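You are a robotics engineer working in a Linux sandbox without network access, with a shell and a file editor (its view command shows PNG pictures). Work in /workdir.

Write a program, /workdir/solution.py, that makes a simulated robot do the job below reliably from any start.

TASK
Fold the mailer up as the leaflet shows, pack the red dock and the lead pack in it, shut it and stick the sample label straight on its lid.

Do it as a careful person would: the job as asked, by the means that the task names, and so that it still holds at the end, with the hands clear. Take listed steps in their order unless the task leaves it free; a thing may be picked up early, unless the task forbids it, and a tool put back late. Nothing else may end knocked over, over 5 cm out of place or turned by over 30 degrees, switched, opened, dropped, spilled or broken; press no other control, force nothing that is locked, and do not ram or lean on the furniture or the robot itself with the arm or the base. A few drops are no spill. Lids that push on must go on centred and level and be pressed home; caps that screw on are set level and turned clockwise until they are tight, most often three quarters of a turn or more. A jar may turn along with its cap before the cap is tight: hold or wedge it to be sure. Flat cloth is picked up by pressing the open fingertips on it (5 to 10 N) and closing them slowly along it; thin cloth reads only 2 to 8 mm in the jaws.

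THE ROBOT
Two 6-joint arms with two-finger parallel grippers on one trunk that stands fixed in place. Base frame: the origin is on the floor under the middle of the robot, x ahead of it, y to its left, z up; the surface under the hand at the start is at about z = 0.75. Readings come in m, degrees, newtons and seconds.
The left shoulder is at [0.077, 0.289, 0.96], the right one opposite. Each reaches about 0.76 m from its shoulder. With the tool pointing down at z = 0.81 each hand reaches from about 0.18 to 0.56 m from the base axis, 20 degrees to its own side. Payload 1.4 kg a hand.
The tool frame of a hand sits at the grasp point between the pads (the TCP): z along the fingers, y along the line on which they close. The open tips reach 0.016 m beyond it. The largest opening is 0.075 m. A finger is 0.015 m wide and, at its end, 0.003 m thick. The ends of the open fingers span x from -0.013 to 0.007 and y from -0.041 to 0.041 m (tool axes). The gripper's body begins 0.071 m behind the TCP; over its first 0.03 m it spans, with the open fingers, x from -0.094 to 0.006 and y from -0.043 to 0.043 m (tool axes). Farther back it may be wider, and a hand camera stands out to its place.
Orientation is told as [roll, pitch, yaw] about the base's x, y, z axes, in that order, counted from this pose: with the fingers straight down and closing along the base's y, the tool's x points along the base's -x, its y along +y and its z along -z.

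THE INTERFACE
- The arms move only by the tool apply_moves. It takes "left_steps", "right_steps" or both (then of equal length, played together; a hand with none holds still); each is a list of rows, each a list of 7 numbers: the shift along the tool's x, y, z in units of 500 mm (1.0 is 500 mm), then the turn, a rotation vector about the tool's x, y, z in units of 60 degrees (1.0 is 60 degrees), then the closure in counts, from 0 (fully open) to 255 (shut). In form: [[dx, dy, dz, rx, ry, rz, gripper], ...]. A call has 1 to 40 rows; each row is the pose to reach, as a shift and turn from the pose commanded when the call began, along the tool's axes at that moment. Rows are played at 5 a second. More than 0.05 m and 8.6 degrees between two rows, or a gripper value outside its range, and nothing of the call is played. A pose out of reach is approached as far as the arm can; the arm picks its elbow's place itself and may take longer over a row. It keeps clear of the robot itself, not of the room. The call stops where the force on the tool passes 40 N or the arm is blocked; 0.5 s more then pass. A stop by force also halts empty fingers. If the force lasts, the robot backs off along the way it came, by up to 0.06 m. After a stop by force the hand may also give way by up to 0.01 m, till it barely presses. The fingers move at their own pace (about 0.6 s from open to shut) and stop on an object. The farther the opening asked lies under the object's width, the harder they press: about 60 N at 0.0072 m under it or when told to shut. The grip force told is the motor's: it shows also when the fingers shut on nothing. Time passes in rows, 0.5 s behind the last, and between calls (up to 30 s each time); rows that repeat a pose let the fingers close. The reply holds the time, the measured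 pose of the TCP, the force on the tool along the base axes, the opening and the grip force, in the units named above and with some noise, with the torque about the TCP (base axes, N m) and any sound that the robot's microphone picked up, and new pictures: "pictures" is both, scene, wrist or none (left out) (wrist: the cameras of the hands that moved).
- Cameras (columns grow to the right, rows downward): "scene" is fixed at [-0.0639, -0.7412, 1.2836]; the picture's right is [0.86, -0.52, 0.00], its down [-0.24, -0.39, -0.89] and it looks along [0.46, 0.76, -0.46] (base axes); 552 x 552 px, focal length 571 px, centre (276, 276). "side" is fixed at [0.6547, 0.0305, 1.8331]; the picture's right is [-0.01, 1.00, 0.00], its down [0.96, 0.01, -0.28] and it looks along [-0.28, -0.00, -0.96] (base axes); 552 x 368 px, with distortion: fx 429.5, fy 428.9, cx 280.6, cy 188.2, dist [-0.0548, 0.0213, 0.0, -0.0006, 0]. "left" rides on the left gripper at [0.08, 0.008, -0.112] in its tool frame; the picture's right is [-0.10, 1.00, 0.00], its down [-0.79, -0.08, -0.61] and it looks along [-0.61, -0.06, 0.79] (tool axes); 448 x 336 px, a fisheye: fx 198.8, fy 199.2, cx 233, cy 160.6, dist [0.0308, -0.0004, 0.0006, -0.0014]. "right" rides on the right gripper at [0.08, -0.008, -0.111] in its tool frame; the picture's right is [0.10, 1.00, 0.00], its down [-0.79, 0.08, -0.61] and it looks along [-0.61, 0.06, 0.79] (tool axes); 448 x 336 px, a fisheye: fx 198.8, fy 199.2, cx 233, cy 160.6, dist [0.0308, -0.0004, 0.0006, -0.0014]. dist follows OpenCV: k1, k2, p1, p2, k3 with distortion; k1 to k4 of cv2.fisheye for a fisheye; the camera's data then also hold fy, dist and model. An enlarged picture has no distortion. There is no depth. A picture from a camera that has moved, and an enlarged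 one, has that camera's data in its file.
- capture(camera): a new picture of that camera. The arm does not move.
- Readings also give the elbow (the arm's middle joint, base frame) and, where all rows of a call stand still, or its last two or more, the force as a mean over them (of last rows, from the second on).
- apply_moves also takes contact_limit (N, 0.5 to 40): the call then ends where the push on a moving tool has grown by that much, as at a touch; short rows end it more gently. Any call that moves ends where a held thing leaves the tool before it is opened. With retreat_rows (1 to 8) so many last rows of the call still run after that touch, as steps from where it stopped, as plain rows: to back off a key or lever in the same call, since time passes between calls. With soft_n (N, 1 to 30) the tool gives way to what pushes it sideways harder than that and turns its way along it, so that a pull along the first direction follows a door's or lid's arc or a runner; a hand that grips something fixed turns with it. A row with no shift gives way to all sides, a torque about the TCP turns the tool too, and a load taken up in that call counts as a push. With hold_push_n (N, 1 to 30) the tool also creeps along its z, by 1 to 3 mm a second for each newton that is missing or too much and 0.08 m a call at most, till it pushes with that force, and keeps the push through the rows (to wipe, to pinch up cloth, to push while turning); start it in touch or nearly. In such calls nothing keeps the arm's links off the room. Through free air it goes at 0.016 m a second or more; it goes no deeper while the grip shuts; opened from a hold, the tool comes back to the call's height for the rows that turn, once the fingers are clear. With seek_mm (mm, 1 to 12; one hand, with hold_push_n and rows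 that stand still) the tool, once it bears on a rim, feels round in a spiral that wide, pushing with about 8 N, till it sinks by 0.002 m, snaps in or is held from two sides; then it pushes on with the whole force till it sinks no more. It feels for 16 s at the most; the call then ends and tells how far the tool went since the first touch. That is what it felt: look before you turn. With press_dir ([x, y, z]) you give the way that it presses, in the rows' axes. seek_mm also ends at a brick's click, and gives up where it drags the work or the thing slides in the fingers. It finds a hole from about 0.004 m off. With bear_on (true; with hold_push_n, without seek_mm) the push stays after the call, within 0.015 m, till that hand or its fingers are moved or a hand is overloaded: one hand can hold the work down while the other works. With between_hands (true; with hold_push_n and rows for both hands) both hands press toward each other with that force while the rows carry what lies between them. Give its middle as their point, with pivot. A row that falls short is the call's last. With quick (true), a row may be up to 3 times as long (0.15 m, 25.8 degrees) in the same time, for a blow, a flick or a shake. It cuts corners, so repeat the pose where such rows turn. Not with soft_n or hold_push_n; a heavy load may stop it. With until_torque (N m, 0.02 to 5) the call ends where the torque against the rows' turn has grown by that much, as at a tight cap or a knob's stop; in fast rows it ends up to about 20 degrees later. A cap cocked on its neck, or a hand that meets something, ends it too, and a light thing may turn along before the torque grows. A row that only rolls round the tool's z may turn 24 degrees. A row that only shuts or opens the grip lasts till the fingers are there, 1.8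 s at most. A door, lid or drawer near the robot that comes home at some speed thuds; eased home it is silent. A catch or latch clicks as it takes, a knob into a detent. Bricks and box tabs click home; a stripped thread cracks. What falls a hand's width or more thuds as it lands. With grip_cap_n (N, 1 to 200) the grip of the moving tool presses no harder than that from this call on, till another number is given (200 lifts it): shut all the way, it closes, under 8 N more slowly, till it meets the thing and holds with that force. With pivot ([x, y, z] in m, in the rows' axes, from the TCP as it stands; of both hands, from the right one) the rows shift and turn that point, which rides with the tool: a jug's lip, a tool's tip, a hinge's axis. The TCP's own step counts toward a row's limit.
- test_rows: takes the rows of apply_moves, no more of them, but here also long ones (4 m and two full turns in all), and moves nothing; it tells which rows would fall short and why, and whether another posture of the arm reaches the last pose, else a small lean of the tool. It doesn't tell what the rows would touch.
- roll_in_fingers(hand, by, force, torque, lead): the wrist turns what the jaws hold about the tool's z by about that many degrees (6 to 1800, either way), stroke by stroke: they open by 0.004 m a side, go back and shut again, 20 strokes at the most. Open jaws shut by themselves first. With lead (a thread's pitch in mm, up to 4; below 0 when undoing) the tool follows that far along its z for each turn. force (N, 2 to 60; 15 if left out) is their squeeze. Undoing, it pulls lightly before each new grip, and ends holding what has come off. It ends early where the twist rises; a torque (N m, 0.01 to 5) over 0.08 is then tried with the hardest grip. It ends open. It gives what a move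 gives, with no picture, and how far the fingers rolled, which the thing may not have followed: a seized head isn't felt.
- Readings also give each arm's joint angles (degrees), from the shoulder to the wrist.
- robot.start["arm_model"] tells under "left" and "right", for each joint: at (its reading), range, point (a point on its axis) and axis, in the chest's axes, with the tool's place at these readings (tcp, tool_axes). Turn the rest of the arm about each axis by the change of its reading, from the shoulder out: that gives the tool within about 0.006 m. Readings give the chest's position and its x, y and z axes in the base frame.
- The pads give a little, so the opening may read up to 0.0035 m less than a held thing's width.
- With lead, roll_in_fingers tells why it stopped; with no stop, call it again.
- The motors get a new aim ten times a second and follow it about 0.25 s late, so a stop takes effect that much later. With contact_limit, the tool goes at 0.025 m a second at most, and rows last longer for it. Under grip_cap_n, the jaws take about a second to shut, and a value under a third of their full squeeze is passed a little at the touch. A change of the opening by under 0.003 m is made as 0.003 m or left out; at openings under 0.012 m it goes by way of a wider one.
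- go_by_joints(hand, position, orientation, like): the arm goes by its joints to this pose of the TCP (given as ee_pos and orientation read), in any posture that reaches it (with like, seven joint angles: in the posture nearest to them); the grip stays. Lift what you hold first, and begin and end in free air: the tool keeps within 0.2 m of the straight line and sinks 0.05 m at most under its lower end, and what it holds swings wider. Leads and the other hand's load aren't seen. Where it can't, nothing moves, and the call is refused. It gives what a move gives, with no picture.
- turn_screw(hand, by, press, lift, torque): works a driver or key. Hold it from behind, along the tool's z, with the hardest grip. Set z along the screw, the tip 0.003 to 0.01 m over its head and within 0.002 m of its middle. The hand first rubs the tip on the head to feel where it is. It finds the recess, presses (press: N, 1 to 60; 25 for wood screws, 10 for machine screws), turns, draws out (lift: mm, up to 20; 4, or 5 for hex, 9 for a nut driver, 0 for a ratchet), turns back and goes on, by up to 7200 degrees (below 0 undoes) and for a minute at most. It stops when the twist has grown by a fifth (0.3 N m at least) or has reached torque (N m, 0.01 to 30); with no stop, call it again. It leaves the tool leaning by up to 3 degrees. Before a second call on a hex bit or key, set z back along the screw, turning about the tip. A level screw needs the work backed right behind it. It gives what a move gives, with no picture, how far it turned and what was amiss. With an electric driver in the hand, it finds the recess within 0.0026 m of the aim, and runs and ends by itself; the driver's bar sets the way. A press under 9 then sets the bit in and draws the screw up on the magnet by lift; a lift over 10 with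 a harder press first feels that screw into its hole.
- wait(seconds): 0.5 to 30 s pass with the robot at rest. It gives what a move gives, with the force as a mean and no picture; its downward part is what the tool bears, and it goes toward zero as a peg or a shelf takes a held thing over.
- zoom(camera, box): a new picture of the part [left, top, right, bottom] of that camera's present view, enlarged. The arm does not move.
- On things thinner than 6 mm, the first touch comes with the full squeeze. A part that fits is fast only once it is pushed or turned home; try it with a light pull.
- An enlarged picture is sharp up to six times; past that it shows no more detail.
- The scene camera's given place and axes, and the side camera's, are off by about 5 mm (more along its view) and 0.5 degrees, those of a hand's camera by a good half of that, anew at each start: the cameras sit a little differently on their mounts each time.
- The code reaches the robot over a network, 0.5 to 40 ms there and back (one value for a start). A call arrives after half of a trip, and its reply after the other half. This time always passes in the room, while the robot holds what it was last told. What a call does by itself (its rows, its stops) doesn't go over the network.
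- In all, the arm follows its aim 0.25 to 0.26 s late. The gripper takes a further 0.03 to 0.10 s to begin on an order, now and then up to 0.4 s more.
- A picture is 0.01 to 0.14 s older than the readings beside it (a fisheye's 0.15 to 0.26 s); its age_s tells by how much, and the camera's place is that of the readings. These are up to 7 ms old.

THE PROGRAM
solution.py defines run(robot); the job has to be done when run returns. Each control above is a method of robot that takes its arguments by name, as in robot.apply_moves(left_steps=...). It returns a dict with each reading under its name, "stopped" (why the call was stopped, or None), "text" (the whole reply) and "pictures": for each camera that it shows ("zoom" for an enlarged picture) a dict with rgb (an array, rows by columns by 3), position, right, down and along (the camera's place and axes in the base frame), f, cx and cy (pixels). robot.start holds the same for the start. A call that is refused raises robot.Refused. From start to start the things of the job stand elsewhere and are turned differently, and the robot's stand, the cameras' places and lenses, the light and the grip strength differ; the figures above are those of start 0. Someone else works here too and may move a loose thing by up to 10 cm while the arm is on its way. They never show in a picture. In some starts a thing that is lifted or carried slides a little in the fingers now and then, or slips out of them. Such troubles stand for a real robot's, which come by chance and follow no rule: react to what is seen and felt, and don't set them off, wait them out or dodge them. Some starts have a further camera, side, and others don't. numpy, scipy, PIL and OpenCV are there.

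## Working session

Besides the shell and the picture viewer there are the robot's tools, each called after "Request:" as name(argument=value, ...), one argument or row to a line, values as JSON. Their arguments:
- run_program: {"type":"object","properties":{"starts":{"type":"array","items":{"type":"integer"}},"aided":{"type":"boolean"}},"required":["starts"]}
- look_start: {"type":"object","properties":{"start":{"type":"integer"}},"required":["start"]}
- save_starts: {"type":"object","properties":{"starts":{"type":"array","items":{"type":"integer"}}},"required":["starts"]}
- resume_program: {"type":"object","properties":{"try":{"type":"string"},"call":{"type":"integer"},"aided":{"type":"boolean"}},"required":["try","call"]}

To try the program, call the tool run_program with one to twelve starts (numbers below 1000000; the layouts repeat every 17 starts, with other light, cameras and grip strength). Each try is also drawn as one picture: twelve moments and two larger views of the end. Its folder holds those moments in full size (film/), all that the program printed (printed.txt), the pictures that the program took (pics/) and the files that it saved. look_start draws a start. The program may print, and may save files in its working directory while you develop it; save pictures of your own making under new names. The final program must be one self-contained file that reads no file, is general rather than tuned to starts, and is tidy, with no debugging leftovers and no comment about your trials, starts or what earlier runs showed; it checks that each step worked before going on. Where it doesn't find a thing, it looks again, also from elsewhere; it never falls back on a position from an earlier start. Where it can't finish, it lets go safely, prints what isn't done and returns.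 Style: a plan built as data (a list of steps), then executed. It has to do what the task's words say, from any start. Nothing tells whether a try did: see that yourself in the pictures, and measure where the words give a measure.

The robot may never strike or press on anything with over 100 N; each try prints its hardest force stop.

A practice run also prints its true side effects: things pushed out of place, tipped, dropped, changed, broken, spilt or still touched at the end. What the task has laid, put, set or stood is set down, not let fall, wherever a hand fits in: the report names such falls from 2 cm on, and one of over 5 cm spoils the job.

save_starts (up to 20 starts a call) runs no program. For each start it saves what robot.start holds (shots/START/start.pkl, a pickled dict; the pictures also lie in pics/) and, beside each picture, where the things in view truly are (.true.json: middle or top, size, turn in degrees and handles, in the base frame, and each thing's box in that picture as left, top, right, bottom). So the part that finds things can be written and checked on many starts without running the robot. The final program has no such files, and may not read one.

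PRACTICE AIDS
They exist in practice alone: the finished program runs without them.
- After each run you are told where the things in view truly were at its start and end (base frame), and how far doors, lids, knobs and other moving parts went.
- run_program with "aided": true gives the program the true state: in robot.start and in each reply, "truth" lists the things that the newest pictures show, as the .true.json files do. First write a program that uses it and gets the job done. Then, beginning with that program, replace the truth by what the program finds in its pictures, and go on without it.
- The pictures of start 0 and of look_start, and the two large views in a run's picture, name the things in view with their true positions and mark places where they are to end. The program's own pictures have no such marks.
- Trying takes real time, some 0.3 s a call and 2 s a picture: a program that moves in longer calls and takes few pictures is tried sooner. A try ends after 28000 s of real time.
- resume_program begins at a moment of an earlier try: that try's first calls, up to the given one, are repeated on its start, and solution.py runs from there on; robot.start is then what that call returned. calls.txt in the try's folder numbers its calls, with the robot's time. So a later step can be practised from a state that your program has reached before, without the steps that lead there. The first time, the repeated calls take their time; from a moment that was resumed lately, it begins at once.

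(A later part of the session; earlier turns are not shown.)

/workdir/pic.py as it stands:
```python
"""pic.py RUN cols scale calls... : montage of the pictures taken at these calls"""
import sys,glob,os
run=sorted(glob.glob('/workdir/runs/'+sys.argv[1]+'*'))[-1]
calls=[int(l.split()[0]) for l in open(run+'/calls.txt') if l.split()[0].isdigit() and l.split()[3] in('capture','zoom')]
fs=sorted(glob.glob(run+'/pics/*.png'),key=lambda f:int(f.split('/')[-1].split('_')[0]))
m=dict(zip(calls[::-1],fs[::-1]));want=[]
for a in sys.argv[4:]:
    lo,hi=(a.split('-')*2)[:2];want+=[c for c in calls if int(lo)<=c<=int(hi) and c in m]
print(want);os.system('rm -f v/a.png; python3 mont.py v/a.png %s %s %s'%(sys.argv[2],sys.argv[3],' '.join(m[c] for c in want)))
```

View /workdir/runs/125_start213/film.png

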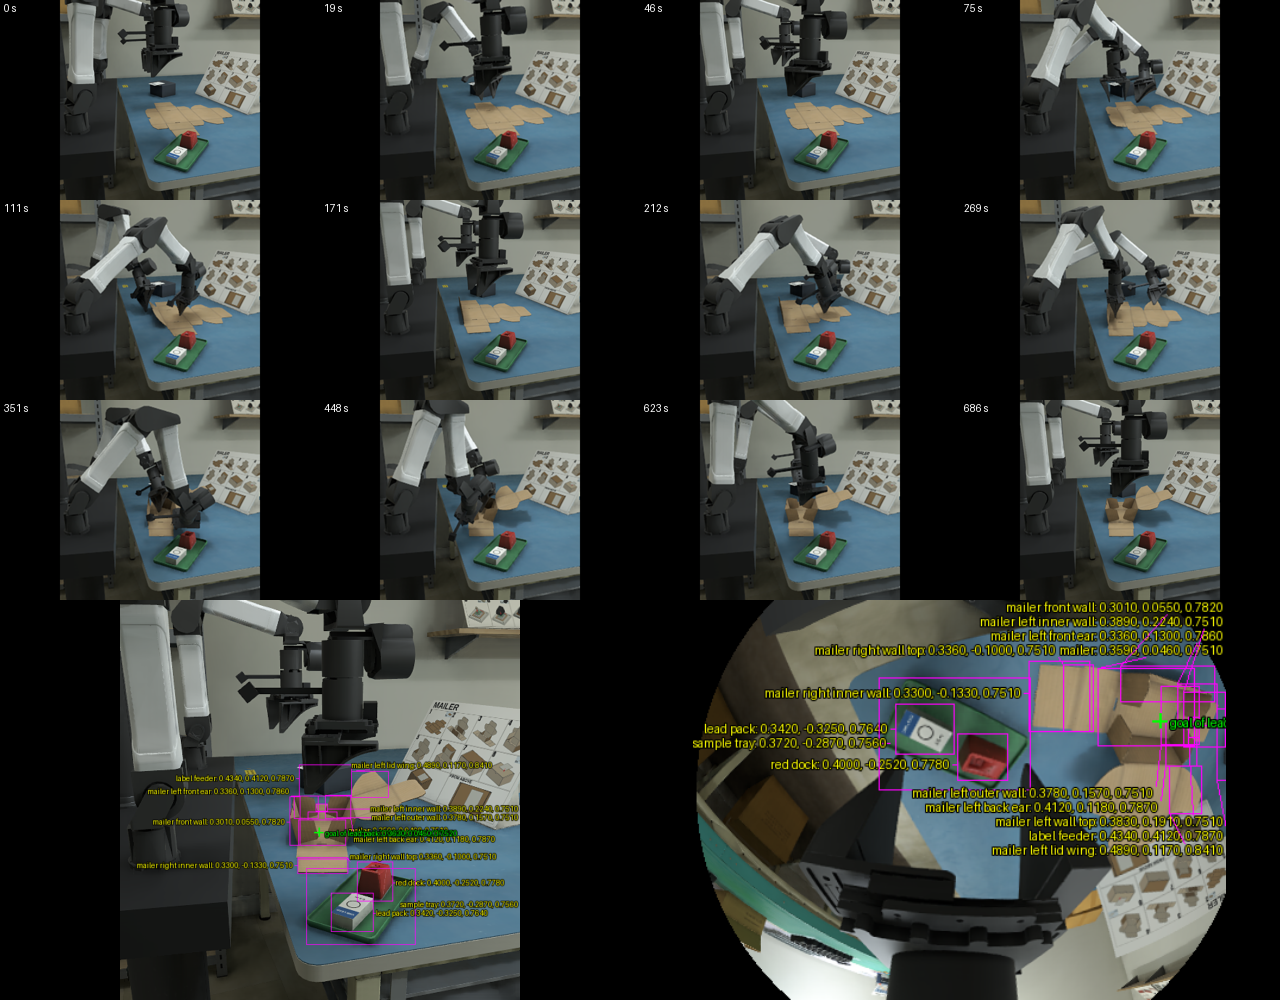

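```bash
cd /workdir && cat src/g_track.py; rm -f v/a.png; python3 pic.py 125_start213 4 1.0 355-383
```

```text
# ---------------------------------------------------------------- following the mailer
NAMES = list(PANELS)
PARENTS = [None if parent is None else NAMES.index(parent) for parent, *_ in PANELS.values()]


def carried_by():
    """[a, b] tells whether panel b moves along when panel a is folded."""
    carried = np.eye(len(NAMES), dtype=bool)
    for k, parent in enumerate(PARENTS[1:], 1):
        carried[:, k] |= carried[:, parent]
    return carried


def edge_table():
    """Samples of all edges: their panel, the fold that they are the crease of (else 0), and point, direction and normal."""
    rows = []
    for k, (_, _, _, outline) in enumerate(PANELS.values()):
        for sample in edge_samples(outline, 0.007):
            creases = [j for j, (_, at, axis, other) in enumerate(PANELS.values()) if j and k in (j, PARENTS[j])
                       and norm(np.cross(sample[0] - at, axis)) < 0.0003 and (other @ axis).min() < sample[0] @ axis < (other @ axis).max()]
            if k not in creases:
                rows.append((k, sum(creases), sample))
    return [np.array(column) for column in zip(*rows)]


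CARRIED = carried_by()
EDGE_PANEL, EDGE_CREASE, EDGES = edge_table()


def ramp(x, low, high):
    return np.clip((x - low) / (high - low), 0, 1)


class Clues:
    """What a picture shows of card, bench and edges, and what stands in its way."""

    def __init__(self, view, balls, things, slack=(0.003, 0.7)):
        self.view, self.slack, rgb = view, slack, view.smooth
        warm = warmth(rgb)
        shades = np.stack([np.log(rgb.sum(-1) + 40), 4 * warm], -1)
        gx, gy = (cv2.Sobel(shades, -1, *order, scale=1 / 8) for order in ((1, 0), (0, 1)))
        tensor = cv2.GaussianBlur(np.stack([(gx * gx - gy * gy).sum(-1), (2 * gx * gy).sum(-1)], -1), (0, 0), 0.8)
        card = ramp(warm, 0.04, 0.09) * ramp(rgb[..., 1] / (rgb[..., 0] + 1), 0.5, 0.6) * (rgb[..., 0] > rgb[..., 1])
        clear = view.inside(np.stack(np.meshgrid(*map(np.arange, view.size)), -1), 4).astype(np.uint8)
        rings = np.array([[np.cos(a), np.sin(a)] for a in np.linspace(0, 2 * np.pi, 12, endpoint=False)])
        for centre, radius in zip(balls, np.resize(RADII, len(balls))):
            ray = centre - view.T[:3, 3]
            if norm(ray) > radius + 0.03 and unit(ray) @ view.T[:3, 2] > 0.2:
                ring = centre + (radius + 0.002) * rings @ pointing(ray, view.T[:3, 0])[:, :2].T
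                cv2.fillConvexPoly(clear, np.clip(view.project(ring), -9999, 9999).astype(np.int32), 0)
        self.shades, self.things = shades, list(things)
        self.maps = np.dstack([card, is_bench(rgb), clear, tensor]).astype(np.float32)

    def at(self, uv):
        """Card, bench, not hidden, and the two parts of the edges' direction."""
        u, v = np.moveaxis(np.clip(np.round(uv), 0, self.view.size - 1).astype(int), -1, 0)
        return np.moveaxis(self.maps[v, u], -1, 0)

    def in_sight(self, P, poses):
        """Whether points, in batches with their panels' poses, are not hidden by the mailer or other things."""
        eye, seen = self.view.T[:3, 3], np.ones(P.shape[:-1], bool)
        rays = (P - eye).astype(np.float32).swapaxes(-1, -2)
        for planes in [PANEL_SLABS[k] @ inv(poses[..., k, :, :]) for k in range(len(NAMES))] + self.things:
            rate = planes[..., :3].astype(np.float32) @ rays + np.float32(1e-9)
            t = -(planes @ np.r_[eye, 1])[..., None].astype(np.float32) / rate
            enter, leave = np.where(rate < 0, t, 0).max(-2), np.where(rate > 0, t, 1).min(-2)
            seen &= (enter > leave) | ((1 - enter) * norm(P - eye) < 0.003)
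        return seen

    def across(self, P, along, out):
        """Pixels of edge points, and the picture's directions across those edges, outward."""
        uv = self.view.project(P)
        normal = unit((self.view.project(P + 0.001 * along) - uv)[..., ::-1] * [-1, 1] + 1e-9)
        return uv, normal * np.where(((self.view.project(P + 0.001 * out) - uv) * normal).sum(-1) < 0, -1, 1)[..., None]

    def support(self, edges, poses):
        """For each edge sample: above 0 where the picture shows it, below where it does not, 0 where it is hidden."""
        uv, normal = self.across(*edges)
        _, _, clear, a, b = self.at(uv)
        strength = np.sqrt(np.maximum(a * (normal[..., 0] ** 2 - normal[..., 1] ** 2) + 2 * b * normal.prod(-1), 0))
        card, bench, *_ = self.at(self.view.project(edges[0] - 0.005 * edges[2]))
        shown = np.maximum(card, self.at(uv - 2 * normal)[0]) * ramp(strength, 0.012, 0.06) * (1.6 - 0.6 * self.at(uv + 3 * normal)[0])
        return (shown - 0.45 - bench) * clear * self.in_sight(edges[0], poses)

    def match(self, edges, poses, reach):
        """The edge samples that are seen within reach: their index, how far off (pixels), and how that changes as they move."""
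        uv, normal = self.across(*edges)
        index = np.nonzero(self.at(uv)[2] * self.in_sight(edges[0], poses))[0]
        uv, normal, P, s = uv[index], normal[index], edges[0][index], np.arange(-reach - 3, reach + 3.1, 0.5)
        line = uv[:, None] + normal[:, None] * s[:, None]
        shades = np.stack([map_coordinates(self.shades[..., k], line.T[::-1], order=1, mode='nearest').T for k in range(2)], -1)
        card, _, clear, *_ = self.at(line)
        strength = norm(shades[:, 7:-5] - shades[:, 5:-7])
        peak = (strength > np.roll(strength, 1, 1)) & (strength >= np.roll(strength, -1, 1)) & (abs(s[6:-6]) < reach)
        merit = peak * np.sqrt(ramp(strength, 0.025, 0.5)) * card[:, :-12] * (2 - card[:, 12:]) * clear[:, 12:] * np.exp(-(s[6:-6] / reach) ** 2)
        good = np.nonzero(merit.max(1, initial=0) > 0.1)[0]
        k, P, normal = merit[good].argmax(1), P[good], normal[good]
        a, b, c = (strength[good, k + j] for j in (-1, 0, 1))
        slope = np.stack([((self.view.project(P + 1e-4 * e) - uv[good]) * normal).sum(1) / 1e-4 for e in np.eye(3)], 1)
        rim = CARD / 2 * abs((slope * np.cross(edges[1], edges[2])[index[good]]).sum(1)) * (1 - card[good, k + 12])
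        self.expected = len(index)
        return index[good], s[k + 6] + 0.25 * (a - c) / (a - 2 * b + c - 1e-9) - rim, slope


def all_poses(M, folds):
    return np.stack(np.broadcast_arrays(*panel_poses(M, folds).values()), -3)


def placed_edges(poses, chosen):
    """Points, directions and normals of the chosen edge samples."""
    T = poses[..., EDGE_PANEL[chosen], :, :]
    P, along, out = (turned(T[..., :3, :3], EDGES[chosen, k]) for k in range(3))
    return P + T[..., :3, 3], along, out


def slide_to_fit(clues, M, folds, spread):
    """The mailer's rough place: where the pictures show card on it and bench round it."""
    poses = all_poses(M, folds)
    P, _, out = placed_edges(poses, slice(None, None, 2))
    sets = []
    for points, sign in ((np.r_[P - 0.004 * out, P - 0.02 * out], 1), (np.r_[P + 0.004 * out, P + 0.02 * out], -1)):
        for c in clues:
            eye = c.view.T[:3, 3]
            sets.append((c, sign, apply(inv(M), points if sign > 0 else points[c.in_sight(eye + 3 * (points - eye), poses)])))

    def placed(X):
        return M @ flat_pose(0.01 * X[..., 0], 0.01 * X[..., 1], 3 * X[..., 2], 0)

    def cost(X):
        total = 0.2 * np.sqrt(1 + (X ** 2).sum(1))
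        for c, sign, points in sets:
            card, bench, clear, *_ = c.at(c.view.project(apply(placed(X), points[None])))
            total += (clear * (0.3 * (1 - card) + 0.7 * bench if sign > 0 else card) - 0.3 * clear).sum(1)
        return total
    x = search(cost, 3, count=40, rounds=5, spread=spread)[1]
    return placed(search(cost, 3, x, count=30, rounds=4, spread=0.2 * spread)[1])


def fit_edges(clues, M, folds, free, unsure=(), reaches=(7, 5, 3, 2), anchor=0.02):
    """Fits the mailer's place, the free folds and each camera to the edges seen, leaving out the unsure panels.

    Gives the place, the folds, and the share of the edges in sight that were met."""
    folds, turning = dict(folds), [NAMES.index(name) for name in free]
    chosen = np.nonzero(~CARRIED[[NAMES.index(name) for name in unsure]].any(0)[EDGE_PANEL])[0]
    spread = np.concatenate([[anchor, anchor, 10 * anchor], np.full(len(free), 0.1)] + [np.repeat([c.slack[0], np.radians(c.slack[1])], 3) for c in clues])
    total, first = np.zeros(len(spread)), 3 + len(free)
    for reach in reaches:
        poses, rows, misses = all_poses(M, folds), [], []
        edges = placed_edges(poses, chosen)
        for n, c in enumerate(clues):
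            index, miss, slope = c.match(edges, poses, reach)
            P, J = edges[0][index], np.zeros((len(index), len(spread)))
            J[:, :2], J[:, 2] = slope[:, :2], np.cross(P - M[:3, 3], slope)[:, 2]
            for column, k in enumerate(turning, 3):
                _, at, axis, _ = PANELS[NAMES[k]]
                J[:, column] = CARRIED[k, EDGE_PANEL[chosen[index]]] * (np.cross(P - apply(poses[k], at), slope) @ poses[k, :3, :3] @ axis)
            J[:, first + 6 * n:first + 6 * n + 6] = -np.c_[slope, np.cross(P - c.view.T[:3, 3], slope)]
            rows.append(J * spread)
            misses.append(miss)
        J, miss, x = np.concatenate(rows), np.concatenate(misses), np.zeros(len(spread))
        for scale in (0.6, 0.35, 0.25):
            weight = 1 / (1 + ((miss - J @ x) / (scale * reach)) ** 2)
            x = np.linalg.solve(J.T @ (J * weight[:, None]) + np.eye(len(x)), J.T @ (weight * miss) - total)
        total, met, x = total + x, (abs(miss - J @ x) < 1).sum(), x * spread
        M = shift([*x[:2], 0]) @ M @ pose(rv(x[2] * EZ), np.zeros(3))
        folds.update({name: folds[name] + np.degrees(a) for name, a in zip(free, x[3:])})
        for c, y in zip(clues, x[first:].reshape(-1, 6)):
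            c.view.T = pose(rv(y[3:]) @ c.view.T[:3, :3], c.view.T[:3, 3] + y[:3])
    return M, folds, met / max(sum(c.expected for c in clues), 40)


def search_folds(clues, M, folds, name, free, worked):
    """The likeliest angles of a panel and of all that hang on it, and how well the pictures support them."""
    k, expected = NAMES.index(name), folds.get(name, 0.0)
    rigid = CARRIED[k] & ~CARRIED[[NAMES.index(other) for other in worked if other != name and CARRIED[k, NAMES.index(other)]]].any(0)
    chosen = np.nonzero(rigid[EDGE_PANEL])[0]
    bent = np.array([90] + [abs(folds[other]) for other in NAMES[1:]])
    angles, own = np.array([expected]), np.zeros(1)
    if name in free:
        most = {'lid': expected + 55, 'inner': 182 - folds.get(PANELS[name][0], 0)}.get(name.split()[0], 130)
        low, high = (-75, most) if name in worked else (expected - 30, expected + 30)
        angles = np.r_[expected, np.arange(max(low, 0) if PARENTS[k] == 0 else low, high, 1.5)]
        poses = all_poses(M, {**folds, name: angles})
        edges = placed_edges(poses, chosen)
        support = sum(c.support(edges, poses) for c in clues) * np.interp(bent[EDGE_CREASE[chosen]], [0, 40], [0.4, 1])
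        doubt = np.minimum(abs(angles - expected) / (40 if name in worked else 4), 5) + 100 * (edges[0][..., 2].min(1) < TABLE_Z - 0.012)
        own, whole = support[:, EDGE_PANEL[chosen] == k].sum(1) - doubt, support.sum(1) - doubt
        tries = [whole.argmax()]
        for j in np.argsort(-np.maximum(own, whole)):
            if len(tries) < (3 if name in worked and CARRIED[k].sum() > 1 else 1) and abs(angles[tries] - angles[j]).min() > 5:
                tries.append(j)
        angles, own = angles[tries], own[tries]
    results = []
    for angle, score in zip(angles, own):
        found = {**folds, name: angle} if k else folds
        for child in (NAMES[j] for j, parent in enumerate(PARENTS) if parent == k):
            more, found = search_folds(clues, M, found, child, free, worked)
            score += more
        results.append((score, found))
    return max(results, key=lambda result: result[0])


def track(clues, M, folds, free, worked, spread=1.5):
    """The mailer's place and folds, and how sure they are. folds holds what is expected of the panels that were worked on."""
    M = slide_to_fit(clues, M, folds, spread)
    M, _, _ = fit_edges(clues, M, folds, [], worked)
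    _, folds = search_folds(clues, M, folds, 'floor', [name for name in free if not name.startswith('top')], worked)
    return fit_edges(clues, M, folds, free, reaches=(4, 3, 2, 2))


def watch_pose(rig, arm, swing=0.0):
    M = rig.room.M
    return rig.free_pose(arm, pose(rot(EZ, yaw_of(M) / 2 + swing), M[:3, 3]) @ pose(pointing([0.15, -0.45 * arm.s, -1], -EX), mm(-15, 160 * arm.s, 135)))


def box_round(view, point, radius):
    half = view.f[0] * radius / norm(point - view.T[:3, 3]) * view.size / view.size[1]
    corner = np.clip(view.project(point) - half, 0, np.maximum(view.size - 2 * half, 0))
    return [int(v) for v in (*corner, *np.minimum(corner + 2 * half, view.size))]


def fixed_view(rig, camera, point, radius):
    """An enlarged picture of what lies round a point, placed by the camera's corrected pose."""
    whole = rig.fixed[camera]
    view = rig.view(camera, box_round(whole, point, radius))
    view.T = whole.T @ inv(whole.told) @ view.told
    return view


def clues_of(rig, view, **options):
    balls = np.concatenate([arm_balls(arm.hand, ik(arm.hand, arm.pose), arm.width) for arm in rig.arms.values()])
    return Clues(view, balls, rig.room.things.values(), **options)


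def watch(rig, swing=0.0):
    """Pictures of the mailer from both hands, drawn back, and from the scene camera."""
    for arm in sorted(rig.arms.values(), key=lambda arm: len(arm.queue)):
        with contextlib.suppress(Trouble):
            if not arm.load and (T := watch_pose(rig, arm, swing)) is not None:
                rig.travel(arm, T, OPEN)
            rig.calm(arm)
    with contextlib.suppress(Trouble):
        rig.flush()
    views = [rig.hand_view(arm) for arm in rig.arms.values()]
    return [clues_of(rig, view) for view in views] + [clues_of(rig, fixed_view(rig, 'scene', apply(rig.room.M, mm(50, 0, 40)), 0.24), slack=(0.002, 0.15))]


def readings(room, clues):
    """What the pictures may show of the mailer, with ever less trust in what was expected."""
    locked = [name for name in NAMES if name.split()[-1] in room.clicked and 'wing' not in name or room.clicked and name in ('front', 'back')]
    loose = [name for name in NAMES[1:] if name not in locked]
    worked = [name for name in loose if name in room.worked or 'ear' in name and PANELS[name][0] in room.worked and abs(room.folds[name]) < 45]
    bent = [name for name in loose if name in worked or abs(room.folds[name]) > 2]
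    for spread, free, unsure in ((1.5, bent, worked), (4, loose, bent), (7, loose, loose)):
        yield track(copy.deepcopy(clues), room.M, {**room.folds, **dict.fromkeys(locked, 90.0)}, free, unsure, spread)


def tipped_reading(room, clues):
    """What the pictures show if the box has tipped backward, till its open lid rests on the bench."""
    x, _, z = (placed_edges(all_poses(np.eye(4), room.folds), CARRIED[NAMES.index('lid')][EDGE_PANEL])[0] - PANELS['back'][1]).T
    tipped = copy.copy(room)
    tipped.folds = {**room.folds, 'floor': turn_about(PANELS['back'][1], EY, np.degrees(np.arctan2(z, x).min()))}
    return max(readings(tipped, clues), key=lambda result: result[2])


def rolled_in(folds):
    """The sides that stand upright by themselves, as only a rolled wall does."""
    return [side for side in SIDE if folds['outer ' + side] > 84]


def hidden_folds(folds):
    """What is rolled into a side or shut in by the lid is folded square."""
    names = ['%s %s' % (name, side) for side in rolled_in(folds) for name in ('front ear', 'back ear', 'top', 'inner')]
    return dict.fromkeys(names + ['tuck', 'wing left', 'wing right'] * bool(folds['lid'] > 80), 90.0)


def look(rig):
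    """Sees where the mailer lies and how it is folded; in doubt, with a wider search and from elsewhere."""
    room, results = rig.room, []
    for swing in (0, 20, -20, 0):
        clues = watch(rig, swing)
        dump(rig, 'look', clues)  # DEV
        for result in readings(room, clues):
            results.append(result)
            M, folds, sure = max(results, key=lambda result: result[2])
            if sure > max(0.5 - 0.025 * len(results), 0.33):
                room.M, room.worked = M, {}
                room.folds.update(folds, **hidden_folds(folds))
                report(rig, sure, len(results))  # DEV
                return
        if room.folds['back'] > 45 and (tipped := tipped_reading(room, clues))[2] > max(sure + 0.1, 0.35):
            room.M, room.folds, results = *tipped[:2], []
            log('TIPPED', round(tipped[2], 2))  # DEV
            with contextlib.suppress(Trouble):
                tip_back(rig)
    raise Trouble('the mailer cannot be made out')


def hand_error(rig, arm, least=0.2):
    """The move from where a hand is thought to be to where its camera sees it against the mailer."""
    room, clue = rig.room, clues_of(rig, rig.hand_view(arm), slack=(0.004, 0.8))
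    dump(rig, 'near', [clue], tip=arm.pose)  # DEV
    thought = clue.view.T.copy()
    sure = fit_edges([clue], room.M, room.folds, [], reaches=(12, 8, 5, 3, 2), anchor=1e-5)[2]
    error = clue.view.T @ inv(thought)
    log('   near', round(sure, 2), ((error @ arm.pose - arm.pose)[:3, 3] @ room.M[:3, :3] * 1e3).round(1), np.degrees(log_rot(error[:3, :3])).round(1))  # DEV
    if sure < least:
        raise Trouble('the mailer is not as it was')
    return error


[363, 364, 365, 367, 379, 380, 381]
```

View /workdir/v/a.png

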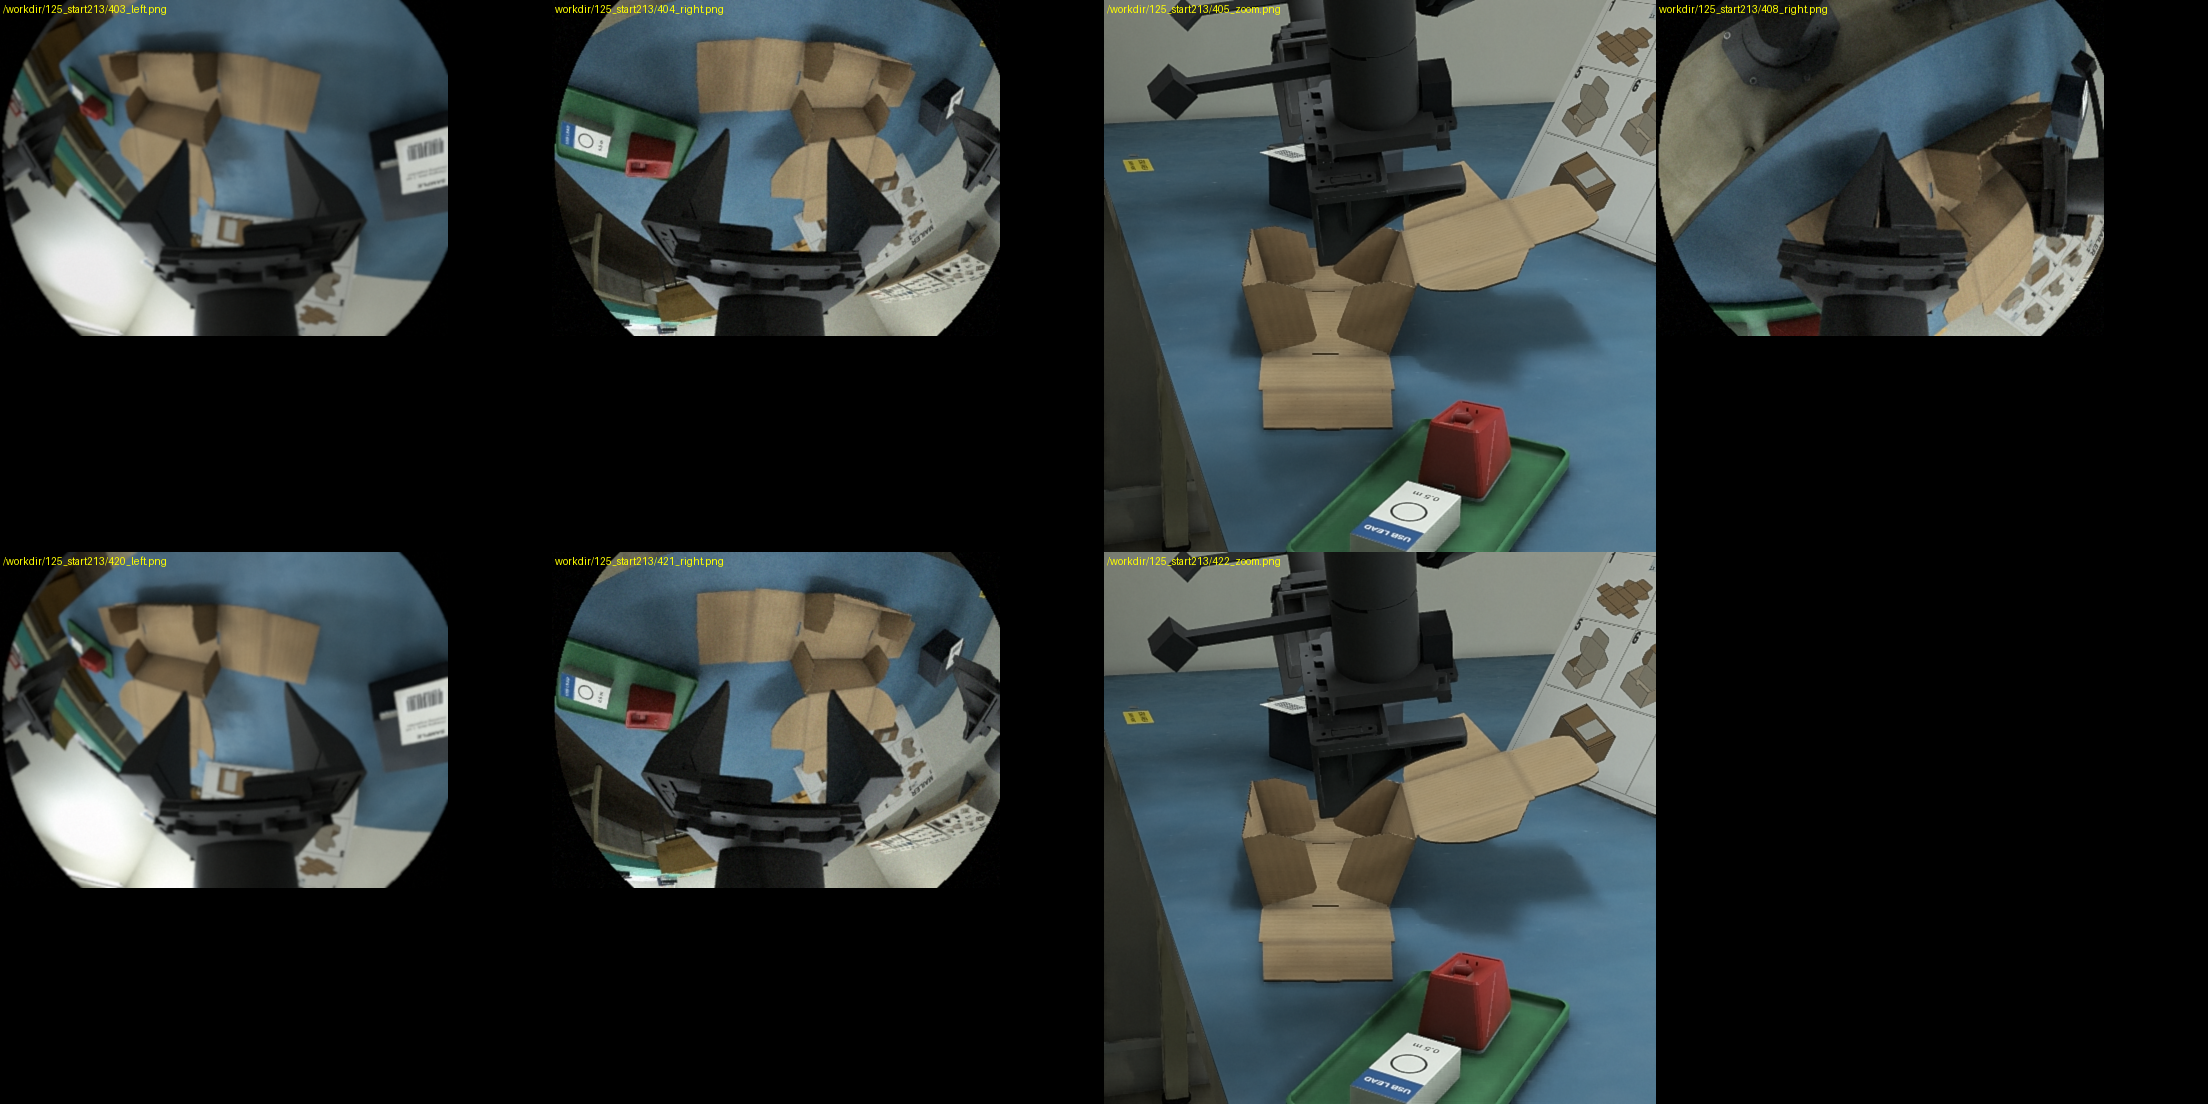

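```bash
cd /workdir && cat exp/lib.py; cat src/c_cam.py; cat src/y_*.py src/z_*.py 2>/dev/null | head -150; cat runs/125_start213/pics/421_right.json; cat runs/125_start213/pics/422_zoom.json; cat mk.sh; cat exp/k1.py
```

```text
import glob,pickle,json,os,time,sys
for _f in sorted(glob.glob('/workdir/src/[a-x]_*.py')): exec(compile(open(_f).read(),_f,'exec'))
exec(open('/workdir/exp/dev.py').read())
def shot(i):
    s=pickle.load(open(f'/workdir/shots/{i}/start.pkl','rb'));T={}
    for f in glob.glob(f'/workdir/shots/{i}/pics/*.true.json'):
        for t in json.load(open(f))['things']: T[t['name']]=t
    return s,T
def load_dump(f):
    d=pickle.load(open(f,'rb'));views=[]
    for v in d['views']:
        V=View.__new__(View);V.__dict__=dict(v);V.smooth=cv2.GaussianBlur(V.rgb.astype(np.float32),(0,0),0.6);views.append(V)
    room=Room();room.__dict__.update(d['room']);return d,views,room
def overlay(V,M,folds,col=(0,255,0),k=2,im=None):
    im=cv2.resize(V.rgb,None,fx=k,fy=k,interpolation=cv2.INTER_CUBIC) if im is None else im
    for n,T in panel_poses(M,folds).items():
        o=PANELS[n][3];P=resample(np.r_[o,o[:1]],[6]*len(o));uv=(V.project(apply(T,P))+.5)*k-.5
        cv2.polylines(im,[np.int32(np.clip(uv,-3000,3000)*8)],True,col,1,cv2.LINE_AA,3)
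    return im
def tile(ims,cols,name='a',h=None):
    h=h or ims[0].shape[0];ims=[cv2.resize(i,(i.shape[1]*h//i.shape[0],h),interpolation=cv2.INTER_AREA) for i in ims]
    rows=[np.hstack(ims[k:k+cols]) for k in range(0,len(ims),cols)];w=max(r.shape[1] for r in rows)
    save('/workdir/v/'+name,np.vstack([np.pad(r,((0,0),(0,w-r.shape[1]),(0,0))) for r in rows]))
def pic(f):
    d=json.load(open(f[:-4]+'.json'));d['rgb']=cv2.imread(f)[...,::-1];return View(d)
def cal_clues(run,side=False):
    A=pickle.load(open('/workdir/runs/%s/auto.pkl'%run,'rb'));last=min(n for n in A if pickle.loads(A[n])[4]['M'] is not None)
    class R: start=shot(3)[0];Refused=Exception
    end,_=restore(R,'%s@%d'%(run,last));out=[]
    for f in sorted(glob.glob('/workdir/runs/%s/pics/*.png'%run)):
        n,cam=os.path.basename(f)[:-4].split('_');n=int(n)
        if 0<n<last and cam!='zoom' and (side or cam!='side'):
            rig,_=restore(R,'%s@%d'%(run,max(k for k in A if k<=n)));V=pic(f)
            for h,a in rig.arms.items(): a.offset,a.mount=end.arms[h].offset,end.arms[h].mount
            if cam in SIDE: a=rig.arms[cam];V.T=a.pose@a.mount@inv(a.told)@V.told
            else: V.T=end.fixed[cam].T
            out.append(clues_of(rig,V))
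    return end,out

def pictures(run):
    """(call, camera, file) of each picture that the program took"""
    calls=[int(l.split()[0]) for l in open('/workdir/runs/%s/calls.txt'%run) if l.split()[-1] in('capture','zoom')]
    files=sorted((f for f in glob.glob('/workdir/runs/%s/pics/*.png'%run) if not os.path.basename(f).startswith('000_')),key=lambda f:int(os.path.basename(f).split('_')[0]))
    return [(n,os.path.basename(f)[:-4].split('_')[1],f) for n,f in zip(calls[-len(files):],files)]
def survey_clues(run):
    """the rig and the clues of the first survey"""
    A=pickle.load(open('/workdir/runs/%s/auto.pkl'%run,'rb'));last=min(n for n in A if pickle.loads(A[n])[4]['M'] is not None)
    end=min(n for n in A if pickle.loads(A[n])[4]['bench'] is not None);out=[]
    class R: start=shot(3)[0];Refused=Exception
    for n,cam,f in pictures(run):
        if last<=n<end:
            rig,_=restore(R,'%s@%d'%(run,max(k for k in A if k<=n)));V=pic(f)
            if cam in SIDE: a=rig.arms[cam];V.T=a.pose@a.mount@inv(a.told)@V.told
            else: V.T=rig.fixed[cam].T
            out.append(clues_of(rig,V));out[-1].cam=cam
    return rig,out
# ---------------------------------------------------------------- cameras
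# A hue, and a camera's colour cast, is told as the logarithms of red and of blue over green.
BENCH_AND_CARD, CASTS = np.array([[-0.3, 0.13], [0.17, -0.3]]), np.linspace(-0.24, 0.24, 49)


def cast_votes(rgb):
    """For each colour cast, how much of a picture would be bench and how much card."""
    rgb = cv2.resize(np.float32(rgb), (80, 60), interpolation=cv2.INTER_AREA).reshape(-1, 3)
    rgb = rgb[(rgb.min(1) > 35) & (rgb.max(1) < 250)].T
    near = np.exp(-(((np.log(rgb[::2] / rgb[1]) - BENCH_AND_CARD[..., None])[..., None] - CASTS) / 0.03) ** 2)
    return near[:, 0].swapaxes(1, 2) @ near[:, 1]


def balanced(rgb, votes):
    """The picture without the cast that has the most votes; a slight cast is the likelier one."""
    red, blue = divmod((np.log(votes + 20).sum(0) - 30 * np.add.outer(CASTS ** 2, CASTS ** 2)).argmax(), len(CASTS))
    return np.uint8(np.minimum(rgb / np.exp([CASTS[red], 0, CASTS[blue]]) + 0.5, 255))


class View:
    """One picture with its camera."""

    def __init__(self, data):
        self.rgb = data['rgb']
        axes = np.array([data['right'], data['down'], data['along']], float).T
        self.told = pose(Rotation.from_matrix(axes).as_matrix(), data['position'])
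        self.T = self.told.copy()
        self.f = np.array([data['f'], data.get('fy', data['f'])], float)
        self.c = np.array([data['cx'], data['cy']], float) - 0.5
        self.dist = data.get('dist')
        self.fisheye = data.get('model') == 'fisheye'
        self.size = np.array(self.rgb.shape[1::-1])
        self.smooth = cv2.GaussianBlur(self.rgb.astype(np.float32), (0, 0), 0.6)

    def project(self, P, T=None):
        T = self.T if T is None else T
        d = (np.asarray(P, float) - T[:3, 3]) @ T[:3, :3]
        xy, z, k = d[..., :2], d[..., 2:], self.dist
        if self.fisheye:
            r = np.linalg.norm(xy, axis=-1, keepdims=True) + 1e-12
            t = np.arctan2(r, z)
            u = np.minimum(t, 1.6) ** 2
            xy = xy / r * t * (1 + u * (k[0] + u * (k[1] + u * (k[2] + u * k[3]))))
        else:
            xy = xy / np.maximum(z, 1e-3)
            if k is not None:
                u = np.minimum((xy ** 2).sum(-1, keepdims=True), 2.0)
                xy = xy * (1 + u * (k[0] + u * (k[1] + u * k[4])))
        return self.c + self.f * xy

    def rays(self, uv):
        """Unit directions, in the camera's axes, of pixels."""
        seen = (np.asarray(uv, float) - self.c) / self.f
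        r = np.linalg.norm(seen, axis=-1, keepdims=True) + 1e-12
        t, k = r, self.dist
        for _ in range(6 if k is not None else 0):
            u = np.minimum(t, 1.5) ** 2
            t = r / (1 + u * (k[0] + u * (k[1] + u * (k[2] + u * k[3] if self.fisheye else k[4]))))
        if not self.fisheye:
            t = np.arctan(t)
        return np.concatenate([seen / r * np.sin(t), np.cos(t)], -1)

    def on_plane(self, uv, z):
        d = self.rays(uv) @ self.T[:3, :3].T
        return self.T[:3, 3] + d * ((z - self.T[2, 3]) / d[..., 2:])

    def inside(self, uv, margin=2):
        ok = ((uv > margin) & (uv < self.size - 1 - margin)).all(-1)
        if self.fisheye:
            ok &= np.linalg.norm(uv - self.size / 2, axis=-1) < 0.47 * self.size[0] - margin
        return ok

    def colours(self, uv):
        shape = uv.shape[:-1]
        at = [uv[..., 1].ravel(), uv[..., 0].ravel()]
        return np.stack([map_coordinates(self.smooth[..., k], at, order=1, mode='nearest') for k in range(3)], -1).reshape(shape + (3,))


def warmth(rgb):
    """About +0.2 on brown card, below 0 on the blue bench, near 0 on greys."""
    return (rgb[..., 0] - rgb[..., 2]) / (rgb.sum(-1) + 30)


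def is_card(rgb):
    r, g = rgb[..., 0], rgb[..., 1]
    return (warmth(rgb) > 0.08) & (g > 0.6 * r) & (r > g) & (r > 45)


def is_bench(rgb):
    return (warmth(rgb) < -0.06) & (rgb[..., 2] > 0.85 * rgb[..., 1])


def is_green(rgb):
    return (rgb[..., 1] > 1.3 * rgb[..., 0]) & (rgb[..., 1] > 1.1 * rgb[..., 2])


{"position": [0.2355, -0.159, 0.9903], "right": [0.0214, 0.9189, 0.3938], "down": [0.7041, -0.2935, 0.6466], "along": [0.7097, 0.2635, -0.6534], "f": 198.8, "cx": 233.0, "cy": 160.6, "fy": 199.2, "dist": [0.0308, -0.0004, 0.0006, -0.0014], "model": "fisheye", "age_s": 0.198}{"position": [0.1916, -0.9025, 1.1238], "right": [0.9839, -0.1789, 0.0], "down": [-0.0525, -0.2889, -0.9559], "along": [0.171, 0.9405, -0.2936], "f": 1179.8, "cx": 217.0, "cy": 237.9, "age_s": 0.018}#!/bin/bash
# ./mk.sh exp/x.py [RUN@call] : library + dev helpers + experiment
cd /workdir; cat src/[a-x]_*.py exp/dev.py $1 > solution.py; echo "RESUME='$2'" >> solution.py; python3 -m py_compile solution.py
def main(robot):
    rig=restore(robot,RESUME)[0] if RESUME else Rig(Counted(robot))
    WATCH[:]=['front','back','wing left','wing right'];TMAX[0]=2600;FILM[:]=[];FILMED[:]=['shut','roll in the right']
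    execute(rig,PLAN)
    clear_hands(rig);rig.wait(5);log('END',tstr(rig.reply),[(t['name'],t['centre'],t['yaw']) for t in rig.reply.get('truth',[]) if 'label' in t['name']])
```

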